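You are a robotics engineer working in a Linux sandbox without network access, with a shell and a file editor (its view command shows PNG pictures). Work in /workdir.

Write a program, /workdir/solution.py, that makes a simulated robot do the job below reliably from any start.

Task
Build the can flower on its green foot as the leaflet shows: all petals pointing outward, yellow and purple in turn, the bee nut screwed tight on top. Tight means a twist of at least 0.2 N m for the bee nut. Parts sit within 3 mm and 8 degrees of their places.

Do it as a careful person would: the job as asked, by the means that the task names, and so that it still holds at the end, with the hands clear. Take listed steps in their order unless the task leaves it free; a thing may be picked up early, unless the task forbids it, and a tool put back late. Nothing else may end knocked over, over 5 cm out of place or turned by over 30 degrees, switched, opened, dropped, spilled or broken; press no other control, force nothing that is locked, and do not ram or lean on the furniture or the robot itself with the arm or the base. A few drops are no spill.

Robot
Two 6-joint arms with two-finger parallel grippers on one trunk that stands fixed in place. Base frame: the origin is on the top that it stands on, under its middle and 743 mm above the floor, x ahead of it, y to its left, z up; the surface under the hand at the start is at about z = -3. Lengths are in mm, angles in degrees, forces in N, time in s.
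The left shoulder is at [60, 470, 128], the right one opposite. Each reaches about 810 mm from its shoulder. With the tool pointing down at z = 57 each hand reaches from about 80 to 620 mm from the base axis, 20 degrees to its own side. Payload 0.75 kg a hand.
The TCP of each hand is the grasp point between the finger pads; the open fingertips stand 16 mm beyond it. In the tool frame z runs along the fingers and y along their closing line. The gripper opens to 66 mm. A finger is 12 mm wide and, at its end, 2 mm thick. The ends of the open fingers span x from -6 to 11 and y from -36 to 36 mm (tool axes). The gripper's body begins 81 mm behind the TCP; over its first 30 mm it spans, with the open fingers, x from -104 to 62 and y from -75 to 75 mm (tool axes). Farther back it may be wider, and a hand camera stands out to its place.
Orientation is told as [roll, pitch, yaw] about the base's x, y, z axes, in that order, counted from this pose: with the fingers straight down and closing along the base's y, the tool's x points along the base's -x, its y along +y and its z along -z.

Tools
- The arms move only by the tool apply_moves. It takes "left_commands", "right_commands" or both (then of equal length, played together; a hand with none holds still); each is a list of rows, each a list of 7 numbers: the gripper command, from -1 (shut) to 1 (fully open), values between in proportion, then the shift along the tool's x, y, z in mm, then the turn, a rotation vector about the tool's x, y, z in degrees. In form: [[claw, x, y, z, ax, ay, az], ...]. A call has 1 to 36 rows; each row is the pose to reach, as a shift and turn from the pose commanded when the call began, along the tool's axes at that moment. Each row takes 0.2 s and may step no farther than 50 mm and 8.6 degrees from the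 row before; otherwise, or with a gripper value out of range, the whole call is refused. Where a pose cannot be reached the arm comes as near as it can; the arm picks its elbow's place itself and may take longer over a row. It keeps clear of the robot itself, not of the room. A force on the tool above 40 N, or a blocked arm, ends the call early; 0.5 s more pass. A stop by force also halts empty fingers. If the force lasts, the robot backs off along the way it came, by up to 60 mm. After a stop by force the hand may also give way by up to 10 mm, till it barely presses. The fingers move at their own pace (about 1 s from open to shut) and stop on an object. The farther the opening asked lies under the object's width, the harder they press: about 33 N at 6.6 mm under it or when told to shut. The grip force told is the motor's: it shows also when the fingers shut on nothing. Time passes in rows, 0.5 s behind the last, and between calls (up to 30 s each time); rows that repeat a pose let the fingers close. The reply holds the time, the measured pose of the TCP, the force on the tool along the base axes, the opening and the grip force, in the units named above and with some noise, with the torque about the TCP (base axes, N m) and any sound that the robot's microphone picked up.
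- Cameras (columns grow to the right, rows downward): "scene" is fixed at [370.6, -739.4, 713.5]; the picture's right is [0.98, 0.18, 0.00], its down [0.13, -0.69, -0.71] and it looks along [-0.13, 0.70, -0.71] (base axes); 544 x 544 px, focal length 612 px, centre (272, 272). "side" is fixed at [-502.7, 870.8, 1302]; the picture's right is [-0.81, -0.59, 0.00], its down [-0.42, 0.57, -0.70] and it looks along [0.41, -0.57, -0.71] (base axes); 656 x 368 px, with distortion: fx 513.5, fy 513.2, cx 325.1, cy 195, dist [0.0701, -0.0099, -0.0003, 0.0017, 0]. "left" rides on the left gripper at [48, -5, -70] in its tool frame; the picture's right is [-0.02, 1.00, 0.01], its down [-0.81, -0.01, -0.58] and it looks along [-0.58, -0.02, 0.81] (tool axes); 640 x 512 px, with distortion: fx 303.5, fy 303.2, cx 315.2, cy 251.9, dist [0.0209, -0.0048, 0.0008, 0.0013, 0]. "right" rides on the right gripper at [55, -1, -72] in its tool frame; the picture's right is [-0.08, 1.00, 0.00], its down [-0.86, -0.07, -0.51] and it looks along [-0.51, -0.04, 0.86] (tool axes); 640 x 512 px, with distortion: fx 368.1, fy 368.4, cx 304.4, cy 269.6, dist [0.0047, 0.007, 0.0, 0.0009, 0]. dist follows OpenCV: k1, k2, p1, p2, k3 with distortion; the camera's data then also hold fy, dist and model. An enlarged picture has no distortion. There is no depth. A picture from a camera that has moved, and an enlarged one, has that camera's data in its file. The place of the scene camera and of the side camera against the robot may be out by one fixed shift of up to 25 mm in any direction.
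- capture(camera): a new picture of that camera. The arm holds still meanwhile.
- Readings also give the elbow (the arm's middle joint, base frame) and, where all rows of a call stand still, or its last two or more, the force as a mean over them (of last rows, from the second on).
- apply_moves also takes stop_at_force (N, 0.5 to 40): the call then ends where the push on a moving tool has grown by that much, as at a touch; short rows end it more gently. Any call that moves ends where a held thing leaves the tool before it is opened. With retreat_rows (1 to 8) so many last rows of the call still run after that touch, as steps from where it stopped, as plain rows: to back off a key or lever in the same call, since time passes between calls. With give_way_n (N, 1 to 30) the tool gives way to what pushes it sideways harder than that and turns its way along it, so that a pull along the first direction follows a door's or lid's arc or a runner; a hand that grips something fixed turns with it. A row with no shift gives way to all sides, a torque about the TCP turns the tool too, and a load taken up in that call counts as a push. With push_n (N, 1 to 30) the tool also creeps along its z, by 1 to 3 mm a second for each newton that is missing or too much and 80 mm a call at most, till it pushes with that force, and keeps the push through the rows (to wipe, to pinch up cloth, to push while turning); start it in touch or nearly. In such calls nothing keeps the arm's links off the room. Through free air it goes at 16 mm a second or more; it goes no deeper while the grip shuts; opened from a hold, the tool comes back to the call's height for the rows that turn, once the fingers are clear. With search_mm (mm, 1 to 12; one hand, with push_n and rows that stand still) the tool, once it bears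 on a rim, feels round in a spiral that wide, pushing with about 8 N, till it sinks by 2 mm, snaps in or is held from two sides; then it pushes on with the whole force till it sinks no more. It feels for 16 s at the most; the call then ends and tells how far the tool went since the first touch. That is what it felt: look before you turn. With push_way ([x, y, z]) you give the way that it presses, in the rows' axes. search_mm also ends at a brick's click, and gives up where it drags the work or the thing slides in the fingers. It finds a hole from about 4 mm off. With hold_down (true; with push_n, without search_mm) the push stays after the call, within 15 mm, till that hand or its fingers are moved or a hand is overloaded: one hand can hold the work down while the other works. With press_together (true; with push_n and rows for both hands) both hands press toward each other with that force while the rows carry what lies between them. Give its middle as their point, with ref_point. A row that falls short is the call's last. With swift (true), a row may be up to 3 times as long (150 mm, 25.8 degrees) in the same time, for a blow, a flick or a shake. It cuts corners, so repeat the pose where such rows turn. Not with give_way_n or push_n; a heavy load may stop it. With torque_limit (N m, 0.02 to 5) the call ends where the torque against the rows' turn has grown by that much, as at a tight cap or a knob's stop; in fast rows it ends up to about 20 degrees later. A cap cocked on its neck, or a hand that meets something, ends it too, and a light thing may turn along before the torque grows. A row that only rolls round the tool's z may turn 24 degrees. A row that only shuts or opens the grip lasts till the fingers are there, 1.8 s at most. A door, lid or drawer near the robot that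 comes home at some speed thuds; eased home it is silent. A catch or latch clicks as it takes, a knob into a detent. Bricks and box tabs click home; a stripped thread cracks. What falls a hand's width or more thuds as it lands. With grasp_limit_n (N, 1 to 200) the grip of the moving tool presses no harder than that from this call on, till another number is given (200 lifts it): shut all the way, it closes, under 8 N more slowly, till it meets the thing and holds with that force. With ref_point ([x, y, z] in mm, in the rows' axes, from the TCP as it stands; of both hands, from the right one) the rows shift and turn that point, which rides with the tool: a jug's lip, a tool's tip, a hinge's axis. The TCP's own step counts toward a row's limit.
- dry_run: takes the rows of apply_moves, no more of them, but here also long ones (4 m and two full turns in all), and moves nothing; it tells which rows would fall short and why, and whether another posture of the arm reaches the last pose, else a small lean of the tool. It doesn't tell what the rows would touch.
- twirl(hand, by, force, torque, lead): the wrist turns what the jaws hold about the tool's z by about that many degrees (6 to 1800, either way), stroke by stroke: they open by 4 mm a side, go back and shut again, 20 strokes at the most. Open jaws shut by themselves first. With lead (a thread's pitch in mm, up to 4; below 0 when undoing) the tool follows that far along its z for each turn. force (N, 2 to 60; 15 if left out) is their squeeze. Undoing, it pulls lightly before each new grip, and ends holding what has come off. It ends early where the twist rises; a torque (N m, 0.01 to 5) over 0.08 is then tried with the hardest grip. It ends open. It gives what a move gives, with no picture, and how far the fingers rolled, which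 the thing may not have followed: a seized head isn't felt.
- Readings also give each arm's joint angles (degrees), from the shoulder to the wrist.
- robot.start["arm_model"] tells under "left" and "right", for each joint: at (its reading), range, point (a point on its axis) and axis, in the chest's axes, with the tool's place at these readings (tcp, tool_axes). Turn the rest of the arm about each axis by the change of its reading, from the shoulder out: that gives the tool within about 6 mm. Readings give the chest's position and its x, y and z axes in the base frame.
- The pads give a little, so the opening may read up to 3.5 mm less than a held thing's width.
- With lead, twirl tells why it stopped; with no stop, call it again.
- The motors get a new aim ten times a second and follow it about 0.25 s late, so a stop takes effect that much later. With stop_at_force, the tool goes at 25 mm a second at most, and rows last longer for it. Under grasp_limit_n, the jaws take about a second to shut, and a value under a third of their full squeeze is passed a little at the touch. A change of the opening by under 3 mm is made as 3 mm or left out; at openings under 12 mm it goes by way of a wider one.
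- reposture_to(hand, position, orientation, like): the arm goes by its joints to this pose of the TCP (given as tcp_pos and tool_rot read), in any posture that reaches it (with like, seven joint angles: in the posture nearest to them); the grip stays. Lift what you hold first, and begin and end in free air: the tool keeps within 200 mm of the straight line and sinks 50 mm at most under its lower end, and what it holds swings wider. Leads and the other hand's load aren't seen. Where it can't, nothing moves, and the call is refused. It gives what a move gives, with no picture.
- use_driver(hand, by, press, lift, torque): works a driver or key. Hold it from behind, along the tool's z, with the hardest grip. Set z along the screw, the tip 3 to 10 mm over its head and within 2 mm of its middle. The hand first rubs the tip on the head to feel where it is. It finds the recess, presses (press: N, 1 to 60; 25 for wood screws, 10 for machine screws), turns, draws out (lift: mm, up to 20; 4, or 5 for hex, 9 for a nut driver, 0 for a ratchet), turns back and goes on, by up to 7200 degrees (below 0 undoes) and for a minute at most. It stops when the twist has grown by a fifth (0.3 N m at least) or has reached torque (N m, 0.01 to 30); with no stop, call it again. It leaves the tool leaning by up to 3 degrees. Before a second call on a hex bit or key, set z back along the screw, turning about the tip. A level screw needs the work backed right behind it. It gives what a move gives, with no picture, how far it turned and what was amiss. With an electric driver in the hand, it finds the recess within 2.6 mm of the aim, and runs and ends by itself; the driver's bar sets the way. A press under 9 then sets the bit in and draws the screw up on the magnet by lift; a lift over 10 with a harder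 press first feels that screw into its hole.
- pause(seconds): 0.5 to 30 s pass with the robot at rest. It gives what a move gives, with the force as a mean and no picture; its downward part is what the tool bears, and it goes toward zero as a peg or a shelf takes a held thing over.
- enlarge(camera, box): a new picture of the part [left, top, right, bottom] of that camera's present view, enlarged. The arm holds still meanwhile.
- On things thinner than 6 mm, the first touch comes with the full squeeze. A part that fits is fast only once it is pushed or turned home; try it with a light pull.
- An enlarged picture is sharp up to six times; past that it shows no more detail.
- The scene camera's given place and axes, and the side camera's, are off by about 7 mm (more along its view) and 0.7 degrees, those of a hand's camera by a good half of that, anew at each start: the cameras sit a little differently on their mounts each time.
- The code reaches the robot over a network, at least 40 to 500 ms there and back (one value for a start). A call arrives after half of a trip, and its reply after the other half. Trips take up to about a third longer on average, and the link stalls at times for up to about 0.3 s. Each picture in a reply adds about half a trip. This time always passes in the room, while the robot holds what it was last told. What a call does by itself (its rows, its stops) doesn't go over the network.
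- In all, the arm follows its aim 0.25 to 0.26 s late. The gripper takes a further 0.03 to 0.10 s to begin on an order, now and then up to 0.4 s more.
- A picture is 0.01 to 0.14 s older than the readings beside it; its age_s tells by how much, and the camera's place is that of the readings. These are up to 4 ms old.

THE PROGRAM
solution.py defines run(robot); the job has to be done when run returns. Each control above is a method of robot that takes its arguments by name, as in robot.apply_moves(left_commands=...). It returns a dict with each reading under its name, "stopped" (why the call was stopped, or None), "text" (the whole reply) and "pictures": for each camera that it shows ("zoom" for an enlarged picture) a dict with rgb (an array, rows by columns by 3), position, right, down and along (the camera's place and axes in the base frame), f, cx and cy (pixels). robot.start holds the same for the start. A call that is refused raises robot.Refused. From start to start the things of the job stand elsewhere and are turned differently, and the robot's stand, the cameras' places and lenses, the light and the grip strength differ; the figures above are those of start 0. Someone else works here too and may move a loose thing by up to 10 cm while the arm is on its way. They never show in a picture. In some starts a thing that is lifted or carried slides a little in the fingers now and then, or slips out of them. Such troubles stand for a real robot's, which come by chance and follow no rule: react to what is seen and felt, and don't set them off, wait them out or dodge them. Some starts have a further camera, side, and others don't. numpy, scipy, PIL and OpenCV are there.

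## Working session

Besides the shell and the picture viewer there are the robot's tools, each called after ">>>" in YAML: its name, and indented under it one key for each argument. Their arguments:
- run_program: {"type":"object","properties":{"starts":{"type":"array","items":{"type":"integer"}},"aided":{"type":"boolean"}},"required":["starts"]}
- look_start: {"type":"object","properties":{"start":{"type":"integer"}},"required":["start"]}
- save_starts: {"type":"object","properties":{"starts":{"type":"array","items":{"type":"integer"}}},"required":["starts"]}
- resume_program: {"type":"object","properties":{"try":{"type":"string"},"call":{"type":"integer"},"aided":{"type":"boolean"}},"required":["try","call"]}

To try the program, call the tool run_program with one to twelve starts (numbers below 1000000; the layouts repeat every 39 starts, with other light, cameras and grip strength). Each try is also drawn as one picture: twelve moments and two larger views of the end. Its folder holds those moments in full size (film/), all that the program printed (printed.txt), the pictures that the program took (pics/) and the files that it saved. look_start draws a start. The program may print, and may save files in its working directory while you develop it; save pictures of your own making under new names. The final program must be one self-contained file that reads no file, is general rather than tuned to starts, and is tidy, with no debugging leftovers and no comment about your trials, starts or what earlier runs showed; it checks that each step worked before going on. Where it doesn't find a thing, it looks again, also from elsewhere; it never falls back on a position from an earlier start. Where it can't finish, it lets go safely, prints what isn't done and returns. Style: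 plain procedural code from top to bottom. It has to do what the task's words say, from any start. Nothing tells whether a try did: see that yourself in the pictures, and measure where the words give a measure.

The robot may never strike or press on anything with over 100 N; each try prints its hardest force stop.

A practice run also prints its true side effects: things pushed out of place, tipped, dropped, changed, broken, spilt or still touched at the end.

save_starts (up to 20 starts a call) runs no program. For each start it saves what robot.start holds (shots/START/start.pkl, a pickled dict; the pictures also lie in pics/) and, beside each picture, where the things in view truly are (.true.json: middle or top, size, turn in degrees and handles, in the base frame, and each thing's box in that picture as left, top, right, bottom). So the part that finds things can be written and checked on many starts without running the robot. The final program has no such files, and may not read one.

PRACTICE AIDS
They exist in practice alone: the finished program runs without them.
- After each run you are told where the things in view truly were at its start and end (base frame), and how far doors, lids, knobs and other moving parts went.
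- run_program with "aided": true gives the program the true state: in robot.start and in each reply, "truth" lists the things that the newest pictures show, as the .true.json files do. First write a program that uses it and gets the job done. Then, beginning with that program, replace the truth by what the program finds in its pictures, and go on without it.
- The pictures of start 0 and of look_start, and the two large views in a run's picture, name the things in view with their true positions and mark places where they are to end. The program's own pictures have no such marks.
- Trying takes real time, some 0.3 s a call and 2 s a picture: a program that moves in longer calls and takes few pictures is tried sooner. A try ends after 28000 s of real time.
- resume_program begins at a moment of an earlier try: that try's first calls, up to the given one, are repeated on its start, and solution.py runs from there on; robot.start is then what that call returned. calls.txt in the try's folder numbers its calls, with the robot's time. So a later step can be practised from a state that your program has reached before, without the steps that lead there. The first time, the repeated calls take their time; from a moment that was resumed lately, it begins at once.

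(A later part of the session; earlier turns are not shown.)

```bash
cd /workdir && tail -22 src/10_arm.py; head -30 src/20_shapes.py; tail -15 src/30_space.py; cat src/40_pictures.py src/65_looking.py
```

```text
def dip(hand, goal, point, free=True):
    """Lowers a point that rides with the tool to the goal's height by the shoulder. Tells how far it stays short."""
    rate = sinking_way(hand, read_joints(hand), point)[2]
    step_joints(hand, SHOULDER * -miss_of(hand, goal, point)[2] / rate, free)
    return miss_of(hand, goal, point)[2]


def set_gap(hand, gap):
    """Moves the fingers, with all joints left slack in the middles of their dead bands."""
    arm = ARMS[hand]
    slack = straight(arm["command"], forward(hand, order_for(hand, read_joints(hand), 0)), 48.0, 8.3)
    send(hand, slack + slack[-1:], last_gap=gap)


def swing_path(hand, start, end):
    """A straight way in joint space, in steps of one row."""
    poses = [forward(hand, start + (end - start) * t) for t in np.linspace(0, 1, 7)]
    steps = np.array([six_of(inv(a) @ b) for a, b in zip(poses, poses[1:])])
    count = int(6 * max(norm(steps[:, :3], axis=1).max() / 45, norm(steps[:, 3:], axis=1).max() / 16)) + 1
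    return [start + (end - start) * t for t in np.arange(1, count + 1) / count]


# ---------------------------------------------------------------- the parts' shapes
# A piece is a convex solid with sampled edges. An edge sample holds its point, its direction, the normals of
# the faces on its two sides, and its sharpness: 1 for a ridge, -1 for a hollow, 0 if it shows only in outline.

STACK = ["bead", "leaves", "bead", "large disc", "spacer", "small disc", "dome", "bee"]
PETAL_OF = {"large disc": "large petal", "small disc": "small petal"}
KIT = {("foot", "green"): 1, ("bead", "green"): 2, ("leaves", "green"): 1, ("large disc", "wood"): 1,
       ("large petal", "purple"): 3, ("large petal", "yellow"): 3, ("spacer", "white"): 1,
       ("small disc", "wood"): 1, ("small petal", "teal"): 6, ("dome", "orange"): 1, ("bee", "brass"): 1}
LARGE_BLADE = [2.2, 3.4, 5.5, 7.7, 10.1, 12.5, 14.75, 16.7, 18.05, 18.7, 18.2, 16.6, 13.4, 8.5, 0]
SMALL_BLADE = [2.2, 3.1, 4.6, 6.3, 8.15, 10.0, 11.7, 13.2, 14.3, 14.7, 14.35, 13.0, 10.55, 6.7, 0]
LEAF_BLADE = [3.0, 4.75, 6.5, 8.15, 9.55, 10.7, 11.5, 11.9, 11.9, 11.45, 10.5, 9.0, 6.95, 4.3, 0]
BLADE_ROOT, BLADE_LENGTH = shift(4, 0, 1.5) @ turn("y", -14), {"large petal": 60, "small petal": 42}


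def circle(radius, height, count, start=0.0):
    angles = np.radians(start) + np.arange(count) * 2 * np.pi / count
    return np.c_[radius * np.cos(angles), radius * np.sin(angles), np.full(count, float(height))]


def between(a, b, spacing):
    count = max(1, int(round(norm(np.subtract(b, a)) / spacing)))
    return np.add(a, np.outer((np.arange(count) + 0.5) / count, np.subtract(b, a)))


def edge_samples(points, ways, first, second, sharp):
    columns = [np.broadcast_to(column, points.shape) for column in (points, ways, first, second)]
    return np.c_[np.hstack(columns), np.full(len(points), float(sharp))]


    routes += [[start, first, raised((first + last) / 2, rise), last, goal] for first, last in backed for rise in (0, 9)
               if joint_room(np.array([first, last])).min() > 0 and np.abs([first - start, last - goal]).max() < 40]
    rises = sorted(itertools.product((0, 6, 13, 22), (0, 6, 13, 22), (0, 25)), key=sum)[1:]
    routes += [[start, raised(start, up, fold), raised(goal, down, fold), goal] for up, down, fold in rises]
    routes += [[start, raised(start, up), raised(start, 24, 25), raised(goal, 24, 25), raised(goal, down), goal]
               for up, down in itertools.product((8, 20), repeat=2)]
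    route = next((route for route in routes if route_room(hand, route, tree) >= 0), None)
    if route is None:
        route = max(routes, key=lambda route: route_room(hand, route, tree))
        if route_room(hand, route, tree) < -8:
            raise Setback("there is no free way")
    path = [joints for a, b in zip(route, route[1:]) if a is not b for joints in swing_path(hand, a, b)]
    follow(hand, path, rest, swift=True)


# ---------------------------------------------------------------- pictures

HUES = {"purple": (255, 315, 0.2), "teal": (148, 192, 0.25), "green": (85, 148, 0.25), "yellow": (46, 75, 0.3),
        "brass": (33, 52, 0.45), "wood": (26, 46, 0.25), "orange": (8, 31, 0.55)}


def take_picture(hand, box=None):
    taken = call("enlarge", camera=hand, box=box or [0, 0, *ARMS[hand]["lens"]["size"].tolist()])["pictures"]["zoom"]
    return dict(lens_of(taken), hand=hand, joints=read_joints(hand), gap=finger_gap(hand),
                rgb=cv2.GaussianBlur(np.asarray(taken["rgb"], np.float32), (0, 0), 0.8))


def zoom_on(hand, points, margin):
    """An enlarged picture that shows these points with a margin round them."""
    lens, local = ARMS[hand]["lens"], moved(inv(tool_pose(hand) @ ARMS[hand]["mount"]), points)
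    size, spots = lens["size"], pixels(lens, local)
    pad = margin * lens["focal"] / max(local[:, 2].mean(), 50)
    low, high = np.clip(spots.min(0) - pad, 0, size), np.clip(spots.max(0) + pad, 0, size)
    half = size / 2 * np.clip(((high - low) / size).max(), 1 / 6, 1)
    middle = np.clip((low + high) / 2, half, size - half)
    return take_picture(hand, np.round(np.r_[middle - half, middle + half]).astype(int).tolist())


def camera_of(picture):
    return pose_at(picture["hand"], picture["joints"]) @ ARMS[picture["hand"]]["mount"]


def pixels(picture, local):
    return local[..., :2] / np.maximum(local[..., 2:], 5.0) * picture["focal"] + picture["centre"]


def inside(picture, spots, border=3):
    return ((spots >= border) & (spots < picture["size"] - 1 - border)).all(-1)


def on_level(picture, spots, height):
    """Where the rays of these pixels pass a height over the table."""
    camera = camera_of(picture)
    slopes = (np.atleast_2d(spots) - picture["centre"]) / picture["focal"]
    rays = np.c_[slopes, np.ones(len(slopes))] @ camera[:3, :3].T
    return camera[:3, 3] + rays * (WORLD["table"] + height - camera[2, 3]) / np.minimum(rays[:, 2:], -0.05)


def values_at(image, spots):
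    columns, rows = np.clip(np.round(spots), 0, np.array(image.shape[1::-1]) - 1).astype(int).T
    return image[rows, columns]


def grown(mask, reach):
    brush = cv2.getStructuringElement(cv2.MORPH_ELLIPSE, (2 * int(reach) + 1,) * 2)
    return cv2.dilate(mask.astype(np.uint8), brush) > 0


def patches(mask, least):
    """The connected patches of a mask that have at least so many pixels, the largest first."""
    _, labels, stats, _ = cv2.connectedComponentsWithStats(mask.astype(np.uint8), connectivity=4)
    return [labels == i for i in 1 + np.argsort(-stats[1:, 4]) if stats[i, 4] >= least]


def outline_of(mask):
    return cv2.convexHull(cv2.findNonZero(mask.astype(np.uint8)))[:, 0].astype(float)


def finger_solids(gap):
    """The corners of convex solids that cover the fingers, in the tool frame."""
    rim = np.array([[5.6, -0.4, 0.4], [5.6, 2.5, 0.4], [22, 4.4, -52], [20, 28, -52],
                    [26.5, 6.6, -68], [26.5, 35, -68], [26.5, 8, -88], [26.5, 35, -88]]) + [0, gap / 2, 0]
    return [FINGERTIP + np.vstack([corners * [way, side, 1] for way in (-1, 1)])
            for side in (-1, 1) for corners in (rim[:4], rim[2:])]


def covered(picture, solids):
    """The pixels that these convex solids cover."""
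    mask, back = np.zeros(picture["rgb"].shape[:2], np.uint8), inv(camera_of(picture))
    for corners in solids:
        cv2.fillConvexPoly(mask, cv2.convexHull(np.round(pixels(picture, moved(back, corners))).astype(np.int32)), 1)
    return mask > 0


def finger_mask(picture):
    tool = pose_at(picture["hand"], picture["joints"])
    return covered(picture, [moved(tool, corners) for corners in finger_solids(picture["gap"])])


def parts_mask(picture, parts):
    return covered(picture, [moved(part["pose"], corners) for part in parts for corners in SHAPES[part["kind"]]["corners"]])


def steepness(picture):
    """The change of colour from pixel to pixel, as a share of the brightness."""
    smooth = np.log(cv2.GaussianBlur(picture["rgb"], (0, 0), 0.8) + 25)
    return np.hypot(cv2.Sobel(smooth, -1, 1, 0), cv2.Sobel(smooth, -1, 0, 1)).max(2) / 8


def learn_cast(picture):
    """Takes a camera's colour cast from the grey table."""
    rgb = picture["rgb"]
    plain = rgb[(steepness(picture) < 0.015) & (rgb.min(2) > 70) & (rgb.max(2) < 245) & (rgb.min(2) > 0.65 * rgb.max(2))]
    if len(plain) > 1000:
        ARMS[picture["hand"]]["casts"].append(np.median(plain / plain.mean(1, keepdims=True), axis=0))


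def tones(picture):
    """Hue, saturation and brightness, with the colour cast taken out."""
    if "tones" not in picture:
        cast = np.median(ARMS[picture["hand"]]["casts"] or [np.ones(3)], axis=0)
        picture["tones"] = cv2.split(cv2.cvtColor(np.float32(picture["rgb"] / cast / 255), cv2.COLOR_RGB2HSV))
    return picture["tones"]


def colour_mask(picture, colour):
    hue, saturation, brightness = tones(picture)
    if colour == "white":
        return (saturation < 0.25) & (brightness > 0.25)
    low, high, least = HUES[colour]
    return (hue >= low) & (hue < high) & (saturation > least) & (saturation * brightness > 0.06)


def table_mask(picture):
    """The pixels of a wide picture that show bare table: large, smooth, grey patches."""
    _, saturation, brightness = tones(picture)
    plain = (saturation < 0.16) & (brightness > 0.17) & ~grown(steepness(picture) > 0.025, 1)
    plain &= ~grown(finger_mask(picture), 6)
    return np.any([np.zeros_like(plain)] + patches(plain, (0.27 * picture["focal"]) ** 2), axis=0)


def spots_in(picture):
    """The outlines, on the table, of what may be parts in a wide picture."""
    table, fingers = table_mask(picture), grown(finger_mask(picture), 8)
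    warm = colour_mask(picture, "wood") | colour_mask(picture, "orange") | colour_mask(picture, "brass")
    masks = [colour_mask(picture, colour) for colour in ("purple", "teal", "green", "yellow")]
    masks = [~grown(~grown(mask, 2), 2) for mask in masks + [warm]]
    if WORLD["surveyed"]:
        known = grown(parts_mask(picture, parts_that_are("loose", "built")), 4)
        table, masks = table | grown(known, 4), [mask & ~known for mask in masks]
    pale = grown(~grown(table | fingers | (tones(picture)[1] > 0.3), 6), 6)
    spots = []
    for mask in [~table, pale] + masks:
        for patch in patches(mask, 25):
            away, outline = cv2.distanceTransform(np.uint8(~patch), cv2.DIST_L2, 3), outline_of(patch)
            bare = max(table[(away > 4) & (away < reach)].sum() / (away < reach)[away > 4].sum() for reach in (10, 28))
            if bare > 0.22 and not fingers[patch].any() and inside(picture, outline).all():
                points = on_level(picture, outline, 8)
                if 3.5 < spread(points) < 80:
                    spots.append(points)
    return sorted(spots, key=spread, reverse=True)


def spread(points):
    return norm(points - points.mean(0), axis=1).max()


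# ---------------------------------------------------------------- looking at known parts, and for missing ones

LOOKING_GAP = 44.0


def best_views(hand, poses, costs, points, part=None):
    """Joint readings for up to three of the tool poses that are free, cheap and show the points well."""
    poses, mount, lens = np.array(poses), ARMS[hand]["mount"], ARMS[hand]["lens"]
    joints = joints_for(hand, poses)
    free = np.flatnonzero(joint_room(joints) > 2)
    if len(free):
        free = free[clearances(hand, poses[free], obstacles()) > 9]
    own, others = hand_screens(hand, coming_gap(hand)), part_screens(points.mean(0), part)
    ranked, views = [], []
    for i in sorted(free, key=lambda i: costs[i]):
        if len(ranked) > 24 and costs[i] > sorted(ranked)[8][0]:
            break
        camera = poses[i] @ mount
        shown = points[inside(lens, pixels(lens, moved(inv(camera), points)), 14)]
        shown = shown[unscreened(moved(inv(poses[i]), shown), mount[:3, 3], own, 2.0)]
        share = unscreened(shown, camera[:3, 3], others).sum() / len(points)
        ranked.append((costs[i] + 1 - share + 2 * max(0.3 - share, 0), i))
    for _, i in sorted(ranked):
        if all(norm(poses[i, :3, 3] - poses[taken, :3, 3]) > 45 for taken in views):
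            views.append(i)
    return list(joints[views[:3]])


def close_views(hand, near, part, points=None):
    """Views of a part from close by, with the tool turned nearly as it is in a given pose."""
    if points is None:
        skin = SHAPES[part["kind"]]["skin"]
        points = moved(part["pose"], skin[::1 + len(skin) // 50, :3])
    steps = np.array(list(itertools.product(range(-75, 26, 25), range(-210, 211, 35), (25, 45, 75, 110), (0, 18))))
    poses = [near @ turn("y", -tilt) @ shift(x, y, -back) for x, y, back, tilt in steps]
    views = best_views(hand, poses, norm(steps * [1.2, 1.2, 1, 3], axis=1) / 420, points, part)
    if not views:
        raise Setback(f"the {part['kind']} cannot be seen from there")
    return views


def overviews(hand, place, tilts=(12, 30, 48), sides=(-50, 50)):
    """Views of the table round a place, from different sides."""
    place = np.r_[place[:2], WORLD["table"]]
    points = place + np.vstack([circle(radius, 0, 12) for radius in (25, 70, 115)])
    away = bearing(place - ARMS[hand]["shoulder"])
    steps = np.array(list(itertools.product(tilts, range(0, 360, 45), (240, 310), (0, -33, 33))))
    views = []
    for side in sides:
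        poses = [shift(*place) @ turn("z", away + side) @ turn("y", 180 - tilt) @ turn("z", roll) @ shift(z=-distance)
                 @ turn("y", aside) @ turn("x", -10) @ inv(ARMS[hand]["mount"]) for tilt, roll, distance, aside in steps]
        views += best_views(hand, poses, (steps[:, 0] + np.abs(steps[:, 3])) / 150, points)[:1]
    return views


def take_in(sighting):
    """Books a sighting: of a known part, or of one that is missing."""
    for part in parts_that_are("loose"):
        if same_part(part, sighting, 12):
            part["pose"] = levelled(part["kind"], sighting["pose"])
            return
    if (sighting["kind"], sighting["colour"]) in wanted():
        lost = [part for part in parts_that_are("lost", kind=sighting["kind"]) if part["colour"] == sighting["colour"]]
        if not lost:
            WORLD["parts"].append(new_part(sighting))
        (lost or WORLD["parts"])[-1].update(state="loose", pose=levelled(sighting["kind"], sighting["pose"]))


def levelled(kind, pose):
    """A round part that is seen nearly upright stands upright."""
    return aligned(pose, UP) if "petal" not in kind and pose[2, 2] > 0.995 else pose


def stray_patches(picture, colour, least):
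    """The patches of a colour that no known part accounts for."""
    known = parts_mask(picture, [part for part in parts_that_are("loose", "built") if part["colour"] == colour])
    return patches(~grown(~grown(colour_mask(picture, colour), 2), 2) & ~grown(known, picture["focal"] / 80), least)


def look_on_flower(hand, wide, kind, colour):
    """The best sighting, if any, of a part that has fallen onto the flower or under it."""
    ledges = [0.0] + [part["pose"][2, 3] - WORLD["table"] + 6 for part in parts_that_are("built")
                      if part["kind"] in ("foot", "leaves", *PETAL_OF)]
    sightings = []
    for outline in map(outline_of, stray_patches(wide, colour, 60)[:3]):
        levels = [level for level in ledges if norm((on_level(wide, outline, level).mean(0) - rod_top())[:2]) < 125]
        if levels:
            close = zoom_on(hand, on_level(wide, outline, levels[0]), 30)
            for patch, level, thorough in itertools.product(stray_patches(close, colour, 150)[:1], levels, (False, True)):
                sightings.append(recognise(close, kind, colour, patch, thorough, level=level))
    return sorted((seen for seen in sightings if seen and seen["score"] > 0.67), key=lambda seen: seen["score"])[-1:]


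def search(kind):
    """Looks for the missing parts of a kind: where they were last seen, under the flower, then all over the table."""
    looks = []
    for part in parts_that_are("lost", kind=kind):
        place = middle_of(part)
        hands = sorted(HANDS, key=lambda hand: norm(tool_pose(hand)[:3, 3] - place))
        looks += [(hand, joints) for hand in hands for joints in overviews(hand, place)]
    for hand in HANDS if looks and parts_that_are("built") else ():
        looks += [(hand, joints) for joints in overviews(hand, rod_top(), (52, 62), (-65, 0, 65))]
    for change in ([0, -4, 0, 0, 0, 0], [12, -4, 0, 0, 0, 40], [-12, -4, 0, 0, 0, -40]):
        looks += [(hand, np.clip(joints + change, LOWEST, HIGHEST)) for hand, joints in itertools.product(HANDS, SURVEY)]
    for hand, joints in looks:
        if all(sort[0] != kind for sort in wanted()):
            break
        if clearances(hand, [pose_at(hand, joints)], obstacles())[0] > 9:
            travel(hand, joints)
            if ARMS[hand]["gap"] < FULL_GAP:
                set_gap(hand, FULL_GAP)
            wide, sightings = look_round(hand, thorough=True)
            for sighting in sightings:
                take_in(sighting)
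            for sort in wanted() if parts_that_are("built") else ():
                for sighting in look_on_flower(hand, wide, *sort) if sort[0] == kind else ():
                    take_in(sighting)
    return all(sort[0] != kind for sort in wanted())


def swing_of_petals(picture, disc):
    """By how much the petals of a disc have swung round the rod, as their colours tell it."""
    swings, load, back = np.arange(-60, 60), ARMS[picture["hand"]]["load"], inv(camera_of(picture))
    held = [dict(load, pose=pose_at(picture["hand"], picture["joints"]) @ inv(load["grasp"]))] if load else []
    free, match = ~parts_mask(picture, held) & ~finger_mask(picture), -np.abs(swings) / 200
    for petal in parts_that_are("built", kind=PETAL_OF[disc["kind"]]):
        shape, paint = SHAPES[petal["kind"]], (colour_mask(picture, petal["colour"]) - 0.6) * free
        points = moved(inv(disc["pose"]) @ slot_pose(disc, petal["slot"]), shape["skin"][shape["painted"], :3])
        for i, swing in enumerate(swings):
            spots = pixels(picture, moved(back @ disc["pose"] @ turn("z", swing), points))
            match[i] += np.mean(values_at(paint, spots) * inside(picture, spots))
    return swings[match.argmax()]


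def slot_match(picture, disc, twists):
    """For each twist of a disc, how clearly the picture shows the edges of its empty slots: from 0 to 1."""
    follow_anchor(disc)
    local = inv(camera_of(picture)) @ disc["pose"]
    edges = seen_edges(picture, disc["kind"], disc["pose"], screens_in(picture, middle_of(disc), disc))[0]
    slots = edges[edges[:, 8] + edges[:, 11] > 1.99]
    if len(slots) < 14:
        return np.zeros(len(twists))
    strengths = np.array([contrasts(picture, *drawn_edges(picture, local @ turn("z", twist), slots), 1.5)[1].max(1)
                          for twist in twists])
    return (strengths / (strengths + 4)).mean(1)


def turn_to_slots(picture, disc):
    """Finds how a disc on the rod is turned: by its empty slots, if need be after a rough guess by its petals.

    Tells whether it is sure of that.
    """
    kind, seen = disc["kind"], disc["pose"]
    planted, swing = len(parts_that_are("built", kind=PETAL_OF[kind])), swing_of_petals(picture, disc)
    twists = np.linspace(-1, 1, 81) * (12 if planted else 30)
    for guess in (swing, 0):
        disc["pose"] = seen @ turn("z", guess)
        if planted == 6:
            return True
        pose = disc["pose"] @ turn("z", twists[slot_match(picture, disc, twists).argmax()])
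        disc["pose"] = fit_pose(picture, kind, pose, screens_in(picture, middle_of(disc), disc), 0.5, (1.0, 2.0))["pose"]
        if slot_match(picture, disc, [0])[0] > 0.6:
            return True
    disc["pose"] = seen
    follow_anchor(disc)
    return False


def look_at(hand, part, margin=9.0):
    """Measures a part anew from where the hand is. A loose one may have shifted a little or fallen over."""
    kind, colour = part["kind"], part["colour"]
    picture = zoom_on(hand, moved(part["pose"], SHAPES[kind]["hull"]), margin)
    sighting = best_fit(picture, kind, colour, [part["pose"]], part, reach=3.0, slack=(3.0, 3.0))
    if not sighting or sighting["score"] < 0.72:
        rivals = [sighting, refind(picture, part)]
        if part["state"] == "loose":
            free = ~parts_mask(picture, [near for near in parts_that_are("loose", "built") if near is not part])
            paint = patches(colour_mask(picture, colour) & free & grown(parts_mask(picture, [part]), 90), 200)
            rivals += [recognise(picture, kind, colour, patch, rare, part) for patch in paint[:1] for rare in (False, True)]
        sighting = max(filter(None, rivals), key=lambda rival: rival["score"], default=None)
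    if not sighting or sighting["shown"] < (0.12 if kind in PETAL_OF else 0.2):
        return False
    part["pose"] = twisted_like(kind, sighting["pose"], part["pose"])
    if kind == "foot":
        eye = camera_of(picture)[:3, 3]
        top = eye + (rod_top() - eye) * (WORLD["table"] - eye[2]) / (part["pose"][2, 3] - eye[2])
        part["pose"] = frame(aligned(part["pose"], UP)[:3, :3], top - UP * SHAPES["foot"]["height"])
    elif part["state"] == "built" and kind in PETAL_OF:
        return turn_to_slots(picture, part)
    else:
        part["pose"] = levelled(kind, part["pose"])
    return True


def look_past_fingers(hand, disc):
    """Corrects a disc's pose by as much of it as shows from right over it."""
    picture = zoom_on(hand, moved(disc["pose"], SHAPES[disc["kind"]]["hull"]), 4.0)
    sighting = fit_pose(picture, disc["kind"], disc["pose"], screens_in(picture, middle_of(disc), disc), 1.5, (0.8, 0.3))
    if sighting["score"] > 0.7 and norm((sighting["pose"] - disc["pose"])[:3, 3]) < 1.8:
        disc["pose"] = sighting["pose"]


def go_and_look(hand, near, part, points=None):
    for joints in close_views(hand, near, part, points):
        travel(hand, joints)
        if look_at(hand, part):
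            return True
    return False


def slid_poses(kind, pose, tool):
    """Poses that a held part may have come to: swung or slid in the fingers, spun, or tipped before they shut."""
    tip, base = tool @ shift(*FINGERTIP), pose @ shift(z=SHAPES[kind]["hull"][:, 2].min())
    changes = [turn("y", angle) for angle in (0, -7, 7, -14, 14, -22, 22, -32, 32, -44, 44)]
    for way in (-1, 1):
        changes += [turn("x", 8 * way), turn("z", 8 * way), shift(x=6 * way), shift(z=6 * way)]
    spun = [pose @ turn("z", angle) for angle in (-12, 12, -24, 24, -36, 36, -48, 48)[:SHAPES[kind]["period"] // 15]]
    tipped = [base @ turn("y", angle) @ inv(base) @ pose for angle in (13, 26, -13)]
    return [tip @ change @ inv(tip) @ pose for change in changes] + spun + tipped


def look_in_hand(hand):
    """Measures how the part lies between the fingers."""
    part, tool = ARMS[hand]["load"], tool_pose(hand)
    kind, pose = part["kind"], tool @ inv(part["grasp"])
    picture = zoom_on(hand, moved(pose, SHAPES[kind]["hull"]), 6.0)
    sighting = None
    for poses, reach, slack in (([pose], 0.5, 1.0), ([pose], 2.5, 2.0), (slid_poses(kind, pose, tool), 5.0, 4.0)):
        if not sighting or sighting["score"] < (0.75 if reach > 3 else 0.85):
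            rival = best_fit(picture, kind, None, poses, part, reach=reach, slack=(slack, 2 * slack))
            if rival and (not sighting or rival["score"] > sighting["score"] + 0.04):
                sighting = rival
    if sighting:
        part["grasp"] = inv(twisted_like(kind, sighting["pose"], pose)) @ pose_at(hand, picture["joints"])
    return bool(sighting)
```

```bash
cd /workdir && cat src/70_planning.py
```

```text
# ---------------------------------------------------------------- choosing grasps, and places to take a new grasp

# For each kind: the width at which it is gripped, and the height of the fingertips on it.
GRIPS = {"bead": (18, 14), "leaves": (15.9, 4.5), "large disc": (20, 14.5), "spacer": (20, 5.5), "dome": (28, 3.6),
         "small disc": (20, 14.5), "bee": (26, 4.5), "large petal": (11.8, 3.5), "small petal": (11.8, 3.5),
         "foot": (5.8, 62)}
# Leans of the tool from a part's axis, each with how far the fingertips' lower corner stays short of that axis.
LEANS = ((0, 5.1), (8, 4.6), (16, 3.8), (25, 3.0), (35, 2.2), (45, 1.5), (42, 3.3), (54, 1.9), (65, 0.4), (78, -1.7))
PLAY = 8.0
REGRASP_COST = 7.0


def grip_width(kind):
    return GRIPS[kind][0] * WORLD["scale"]


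def grasp_of(azimuth, lean, short):
    """The tool's pose in a part's frame, with the fingertips' lower corners beside its origin."""
    side = -1 if lean < 0 else 1
    corner = FINGERTIP - [side * finger_section(0)[0], 0, 0]
    return turn("z", azimuth) @ shift(side * short) @ turn("y", 180 + lean) @ shift(*-corner)


def knob_height(kind, grasp):
    """How low the fingertips can take a petal's knob and still be clear of its blade and of the disc."""
    rim = [[x * half, side * (gap / 2 + setback), -back] for back in (0, 3, 7, 12, 20) for side in (-1, 1)
           for half, setback, thickness in [finger_section(back)] for x in np.linspace(-1, 1, 7)
           for gap in (grip_width(kind), grip_width(kind) + PLAY + 2 * thickness)]
    x, y, z = moved(grasp, FINGERTIP + rim).T
    return max(3.3, (1.8 + 0.25 * x - z)[(x > 0) & (np.abs(y) < 2.5 + 0.5 * x)].max(initial=0))


def petal_grasps(kind, azimuth, lean, short):
    """Grasps of a petal, with their costs: by its knob, by its tab, and by the faces of its blade."""
    grasp, grasps = grasp_of(azimuth, lean, short), []
    height = knob_height(kind, grasp)
    contact = height + max(short, 0) * np.tan(np.radians(abs(lean)))
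    if contact < 8.2 * WORLD["scale"]:
        cost = (lean / 32) ** 2 + 0.35 * (contact - 3.3) ** 2 + 3 * np.sin(np.radians(azimuth)) ** 4 + 4 * (abs(lean) > 40)
        grasps.append((shift(z=height + np.clip((7 - contact) / 2.5, 0, 1.2)) @ grasp, cost))
    if azimuth % 180 == 90 and abs(lean) < 60:
        by_tab = grasp_of(azimuth, lean, min(short, 90 / max(abs(lean), 1) - 1))
        grasps.append((turn("x", 180) @ shift(z=1.6) @ by_tab, 2.0))
    if azimuth % 180 == 0 and abs(lean) < 40:
        widest = BLADE_ROOT @ shift(0.6 * BLADE_LENGTH[kind])
        grasps += [(widest @ turn("x", edge) @ grasp, 2.5 + (lean / 32) ** 2) for edge in (-90, 90)]
    return grasps


def by_blade(grasp):
    return norm(moved(grasp, FINGERTIP)[:2]) > 20


def grasps_for(kind):
    """The grasps of a kind of part, and how awkward each is."""
    grasps, scale = [], WORLD["scale"]
    for azimuth, (lean, short) in itertools.product(range(0, 360, 15), [*LEANS, *np.multiply(LEANS[1:], [-1, 1])]):
        grasp, cost = grasp_of(azimuth, lean, short), (lean / 32) ** 2
        if "petal" in kind:
            grasps += petal_grasps(kind, azimuth, lean, short)
        elif (40 if kind == "foot" else 0) <= abs(lean) < 60 and (kind != "leaves" or abs(wrap(azimuth, 180)) <= 30):
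            grasps.append((shift(z=GRIPS[kind][1] * scale) @ grasp, cost))
            if kind in ("dome", "leaves") and abs(lean) > 30:
                grasps.append((shift(z=7) @ turn("x", 180) @ grasp, 2.0))
    return np.array([grasp for grasp, _ in grasps]), np.array([cost for _, cost in grasps])


def tool_ways(place, grasps):
    """The tool poses that are passed on the way to and from a place, for each grasp."""
    tools = place["pose"] @ grasps
    ways = [shift(z=rise) @ tools for rise in place["rises"]]
    return ways + [ways[0] @ shift(z=-25)]


def reach_costs(place, grasps):
    """For each hand and grasp, how hard it is to reach a place; endless where it cannot be done."""
    costs = np.full((len(HANDS), len(grasps)), np.inf)
    fitting = (place["pose"] @ grasps)[:, 2, 2] < (-0.995 if place.get("upright") else -0.15)
    if "taker" in place:
        tips = grasps[:, :3, :3] @ FINGERTIP + grasps[:, :3, 3]
        fitting &= (tips[:, 0] > 20) | (tips[:, 2] < 0)
    for hand in place.get("hands", HANDS) if fitting.any() else ():
        joints = np.array([joints_for(hand, tools) for tools in tool_ways(place, grasps[fitting])])
        room = np.where(np.ptp(joints, axis=0).max(1) < 70, joint_room(joints).min(0), 0)
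        costs[HANDS.index(hand), fitting] = np.where(room > 3, place["cost"] + np.maximum(16 - room, 0) / 8, np.inf)
    return costs


def with_crowding(costs, place, grasps, gap, tree, least=0.6):
    """The costs of the grasps at a place, raised by how close to things they bring the arm."""
    rooms = np.where(np.isfinite(costs), 2.0, 0.0)
    for room, hand in zip(rooms, HANDS):
        for tools in tool_ways(place, grasps):
            if (room > least).any():
                room[room > least] = np.minimum(room[room > least], ease(hand, tools[room > least], gap, tree))
    return costs + np.where(rooms > least, 4 * np.maximum(1.6 - rooms, 0) ** 2, np.inf)


def free_spots(part, tree):
    """Some roomy spots on the table, apart from each other and not far from the part and the foot."""
    cells = GRID[::4, ::4].reshape(-1, 2)
    cells = cells[(cells[:, 0] > 90) & (cells[:, 0] < 480) & (np.abs(cells[:, 1]) < 600)]
    room = cKDTree(tree.data[:, :2], balanced_tree=False).query(cells)[0] - SHAPES[part["kind"]]["radius"]
    detour = norm(cells - part["pose"][:2, 3], axis=1) + norm(cells - foot()["pose"][:2, 3], axis=1)
    spots = []
    for i in np.argsort(detour / 25 - np.minimum(room, 35)):
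        if room[i] > 8 and len(spots) < 7 and all(norm(cells[i] - spot) > 100 for spot in spots):
            spots.append(cells[i])
    return spots


def table_places(part, tree):
    """The poses in which a part may be put down for a new grasp. An upright small petal easily falls over."""
    shape = SHAPES[part["kind"]]
    rests = [rest for name, rest in shape["rests"].items()
             if name != "on its tab" and rest[2, 2] > part["pose"][2, 2] - 0.6]
    places = []
    for spot, rest, yaw in itertools.product(free_spots(part, tree), rests, range(0, 360, 30)):
        pose = turn("z", yaw) @ rest
        pose = shift(*spot - moved(pose, shape["middle"])[:2], WORLD["table"]) @ pose
        places.append(dict(pose=pose, rises=(0.0, 20.0), cost=4.0 * (part["kind"] == "small petal" and rest[2, 2] > 0.5)))
        if part["pose"][2, 2] < -0.5 and abs(rest[2, 2]) < 0.5:
            places.append(dict(pose=pose, rises=(6.5, 20.0), cost=1.0))
    return places


def cheapest_chain(start, goals, stops, own):
    """The cheapest way from the start to a goal, by way of three stops at most.

    Gives its cost, the first grasp, and the places after the start, the goals being numbered before the stops.
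    """
    values, choices = [goals.min(0)], [goals.argmin(0)]
    onward = []
    for _ in range(3 if len(stops) else 0):
        leaving = stops + own + values[-1]
        arriving = stops + leaving.min(1, keepdims=True) + REGRASP_COST
        onward.append(leaving.argmin(1))
        values.append(arriving.min(0))
        choices.append(arriving.argmin(0))
    totals = start + np.array(values)
    level, first = np.unravel_index(totals.argmin(), totals.shape)
    chain, grasp = [], first
    for step in range(level, 0, -1):
        chain.append(len(goals) + choices[step][grasp])
        grasp = onward[step - 1][choices[step][grasp]]
    return totals.min(), first, chain + [choices[0][grasp]]


def start_costs(part, grasps, own, added=()):
    """For each hand and grasp, how hard it is to have the part so now. The last grasp is the present one."""
    if part["state"] == "held":
        costs = np.full((len(HANDS), len(grasps)), np.inf)
        costs[[ARMS[hand]["load"] is part for hand in HANDS], -1] = 0
        return costs
    place = dict(pose=part["pose"], rises=(max(0.3 - lowest_point(part), 0), 16.0), cost=0.0)
    costs = reach_costs(place, grasps) + own + failure_costs(part, place, grasps)
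    least = max(0.6 - 0.04 * part["setbacks"], 0.1)
    return with_crowding(costs, place, grasps, grip_width(part["kind"]) + PLAY, obstacles(part, added), least)


def failure_costs(part, place, grasps):
    """Makes tool poses dearer that are like those with which something went wrong."""
    costs, tools = np.zeros((len(HANDS), len(grasps))), place["pose"] @ grasps
    for hand, failed in part["failed"]:
        alike = np.einsum("kij,ij->k", tools[:, :3, :3], failed[:3, :3]) > 2.75
        costs[HANDS.index(hand)] += 2.5 * alike * (norm(tools[:, :3, 3] - failed[:3, 3], axis=1) < 16)
    return costs


def plan(part, goals, regrasp=True):
    """The next move toward one of the goals: its cost, hand, grasp and place; None if there is no way."""
    grasps, own = grasps_for(part["kind"])
    grasps, own = np.concatenate([grasps, [part.get("grasp", grasps[0])]]), np.r_[own, np.inf]
    tree, gap = obstacles(part), grip_width(part["kind"]) + PLAY
    start = start_costs(part, grasps, own).ravel()
    places, costs, checked, total = [], [], set(), np.inf
    for more in (lambda: goals, lambda: table_places(part, tree))[:1 + regrasp]:
        if total > start.min() + REGRASP_COST + 1 or not places:
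            places += more()
            costs += [reach_costs(place, grasps) + failure_costs(part, place, grasps) for place in places[len(costs):]]
        while goals:
            table = np.reshape(costs, (len(costs), -1))
            total, first, chain = cheapest_chain(start, table[:len(goals)], table[len(goals):], np.tile(own, 2))
            if total == np.inf or checked.issuperset(chain):
                break
            for i in set(chain) - checked:
                costs[i] = with_crowding(costs[i], places[i], grasps, gap, tree, 0.1 if part["state"] == "held" else 0.6)
                checked.add(i)
    if total == np.inf:
        return None
    return dict(cost=total, hand=HANDS[first // len(grasps)], grasp=grasps[first % len(grasps)],
                place=places[chain[0]], steps=len(chain))


# ---------------------------------------------------------------- the flower, as it stands and as it is to be

SEAT_HEIGHT, PLATE_HEIGHT = 18.4, 10.0
SLOT_RADIUS = {"large disc": 34.0, "small disc": 28.0}
LONGEST_SLIDE = 36.0


def foot():
    return parts_that_are("built", kind="foot")[0]


def disc_for(petal):
    return next(part for part in parts_that_are("built") if PETAL_OF.get(part["kind"]) == petal["kind"])


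def stacked():
    """The parts on the rod, from the lowest up."""
    return sorted((part for part in parts_that_are("built") if part["kind"] in STACK), key=lambda part: part["level"])


def anchor():
    """The part by which the flower is best located: its highest disc, or its foot."""
    return ([foot()] + [part for part in stacked() if part["kind"] in PETAL_OF])[-1]


def rod_top():
    return moved(foot()["pose"], UP * SHAPES["foot"]["height"])


def seat_height(level):
    return SEAT_HEIGHT * WORLD["scale"] + sum(SHAPES[kind]["height"] for kind in STACK[:level])


def disc_yaw(kind):
    """How a disc is to be turned: two large petals lie over the leaves, and the small petals between the large."""
    guide, offset = ("leaves", 0) if kind == "large disc" else ("large disc", 30)
    return bearing(parts_that_are("built", kind=guide)[0]["pose"][:3, 0]) + offset


def rod_goals(level):
    """The poses in which a part may sit on the rod."""
    kind, seat = STACK[level], foot()["pose"][:3, 3] + UP * seat_height(level)
    yaws = disc_yaw(kind) + np.arange(0, 360, 60) if kind in PETAL_OF else np.arange(0, 360, 15)
    top = rod_top()[2] - seat[2]
    rises = np.linspace(np.clip(top - 90, 0, LONGEST_SLIDE) + 10 * (kind == "leaves"), top + 8, 3)
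    hands = turning_hands(rod_top(), 12) if kind == "bee" else HANDS
    return [dict(pose=shift(*seat) @ turn("z", yaw), rises=rises, cost=0.0, level=level, upright=kind == "bee", hands=hands)
            for yaw in yaws]


def slot_pose(disc, number):
    return disc["pose"] @ turn("z", 60 * number) @ shift(*WORLD["scale"] * np.r_[SLOT_RADIUS[disc["kind"]], 0, PLATE_HEIGHT])


def slot_goals(petal):
    """The empty slots that may take a petal, its own being the cheapest. The large petals' colours take turns."""
    planted = parts_that_are("built", kind=petal["kind"])
    numbers = set(range(6)) - {earlier["slot"] for earlier in planted}
    for earlier in planted if petal["kind"] == "large petal" else ():
        numbers = {number for number in numbers if (number - earlier["slot"]) % 2 == (petal["colour"] != earlier["colour"])}
    return [dict(pose=slot_pose(disc_for(petal), number), rises=(1.0, 18.0), cost=2.5 * (number != petal["slot"]), slot=number)
            for number in sorted(numbers)]


def meeting_places(petal):
    """Poses in the air in which one hand may offer a petal, for the other to take it by its knob and plant it."""
    grasps, own = grasps_for(petal["kind"])
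    grasps, tree, gap = grasps[own < 0.3], obstacles(petal), grip_width(petal["kind"]) + PLAY
    planting = np.min([with_crowding(reach_costs(goal, grasps), goal, grasps, gap, tree) for goal in slot_goals(petal)], 0)
    spots = [np.array([x, y, WORLD["table"] + 80]) for x in (150, 260, 370) for y in range(-220, 221, 110)]
    places = []
    for spot, taker, (tilt, aside), spin in itertools.product(spots, HANDS, ((40, 0), (68, -40), (68, 40)), range(0, 360, 30)):
        pose = shift(*spot) @ turn("z", bearing(ARMS[taker]["shoulder"] - spot) + aside) @ turn("y", tilt) @ turn("z", spin)
        if norm((spot - rod_top())[:2]) > 150 and tree.query(part_cloud(dict(petal, pose=pose))[::20])[0].min() > 20:
            place = dict(pose=pose, rises=(0.0, 16.0), cost=2.0, hands=[taker])
            cost = np.sort(with_crowding(reach_costs(place, grasps) + planting, place, grasps, gap, tree, 1.5), None)[3]
            places += [dict(place, cost=cost, hands=[other(taker)], taker=taker)] if cost < np.inf else []
    return places


def share_out_slots(petals):
    """Gives each of these loose petals an empty slot, so that all are easy to plant, and notes how hard that is."""
    kind, tree, ends = petals[0]["kind"], obstacles(), {}
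    grasps, own = grasps_for(kind)
    table = np.full((len(petals), 6), 1000.0)
    for row, petal in zip(table, petals):
        start = np.minimum(start_costs(petal, grasps, own), 100)
        for goal in slot_goals(petal):
            if goal["slot"] not in ends:
                costs = reach_costs(dict(goal, cost=0.0), grasps)
                ends[goal["slot"]] = with_crowding(costs, goal, grasps, grip_width(kind) + PLAY, tree)
            row[goal["slot"]] = min((start + ends[goal["slot"]]).min() - start.min(), 2 * REGRASP_COST)
    for i, number in zip(*linear_sum_assignment(table)):
        petals[i].update(slot=number, effort=table[i, number])


def flower_to_come(level):
    """Points on all that may stand out from the rod once it is filled up to this level."""
    clouds = []
    for below, kind in enumerate(STACK[:level]):
        pose = shift(*foot()["pose"][:3, 3] + UP * seat_height(below))
        for yaw in range(0, 180, 20) if kind == "leaves" else [0]:
            clouds.append(part_cloud(dict(kind=kind, pose=pose @ turn("z", yaw))))
        if kind in PETAL_OF:
            clouds += [part_cloud(dict(kind=PETAL_OF[kind], pose=slot_pose(dict(kind=kind, pose=pose), number / 3)))
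                       for number in range(18)]
    return clouds
```

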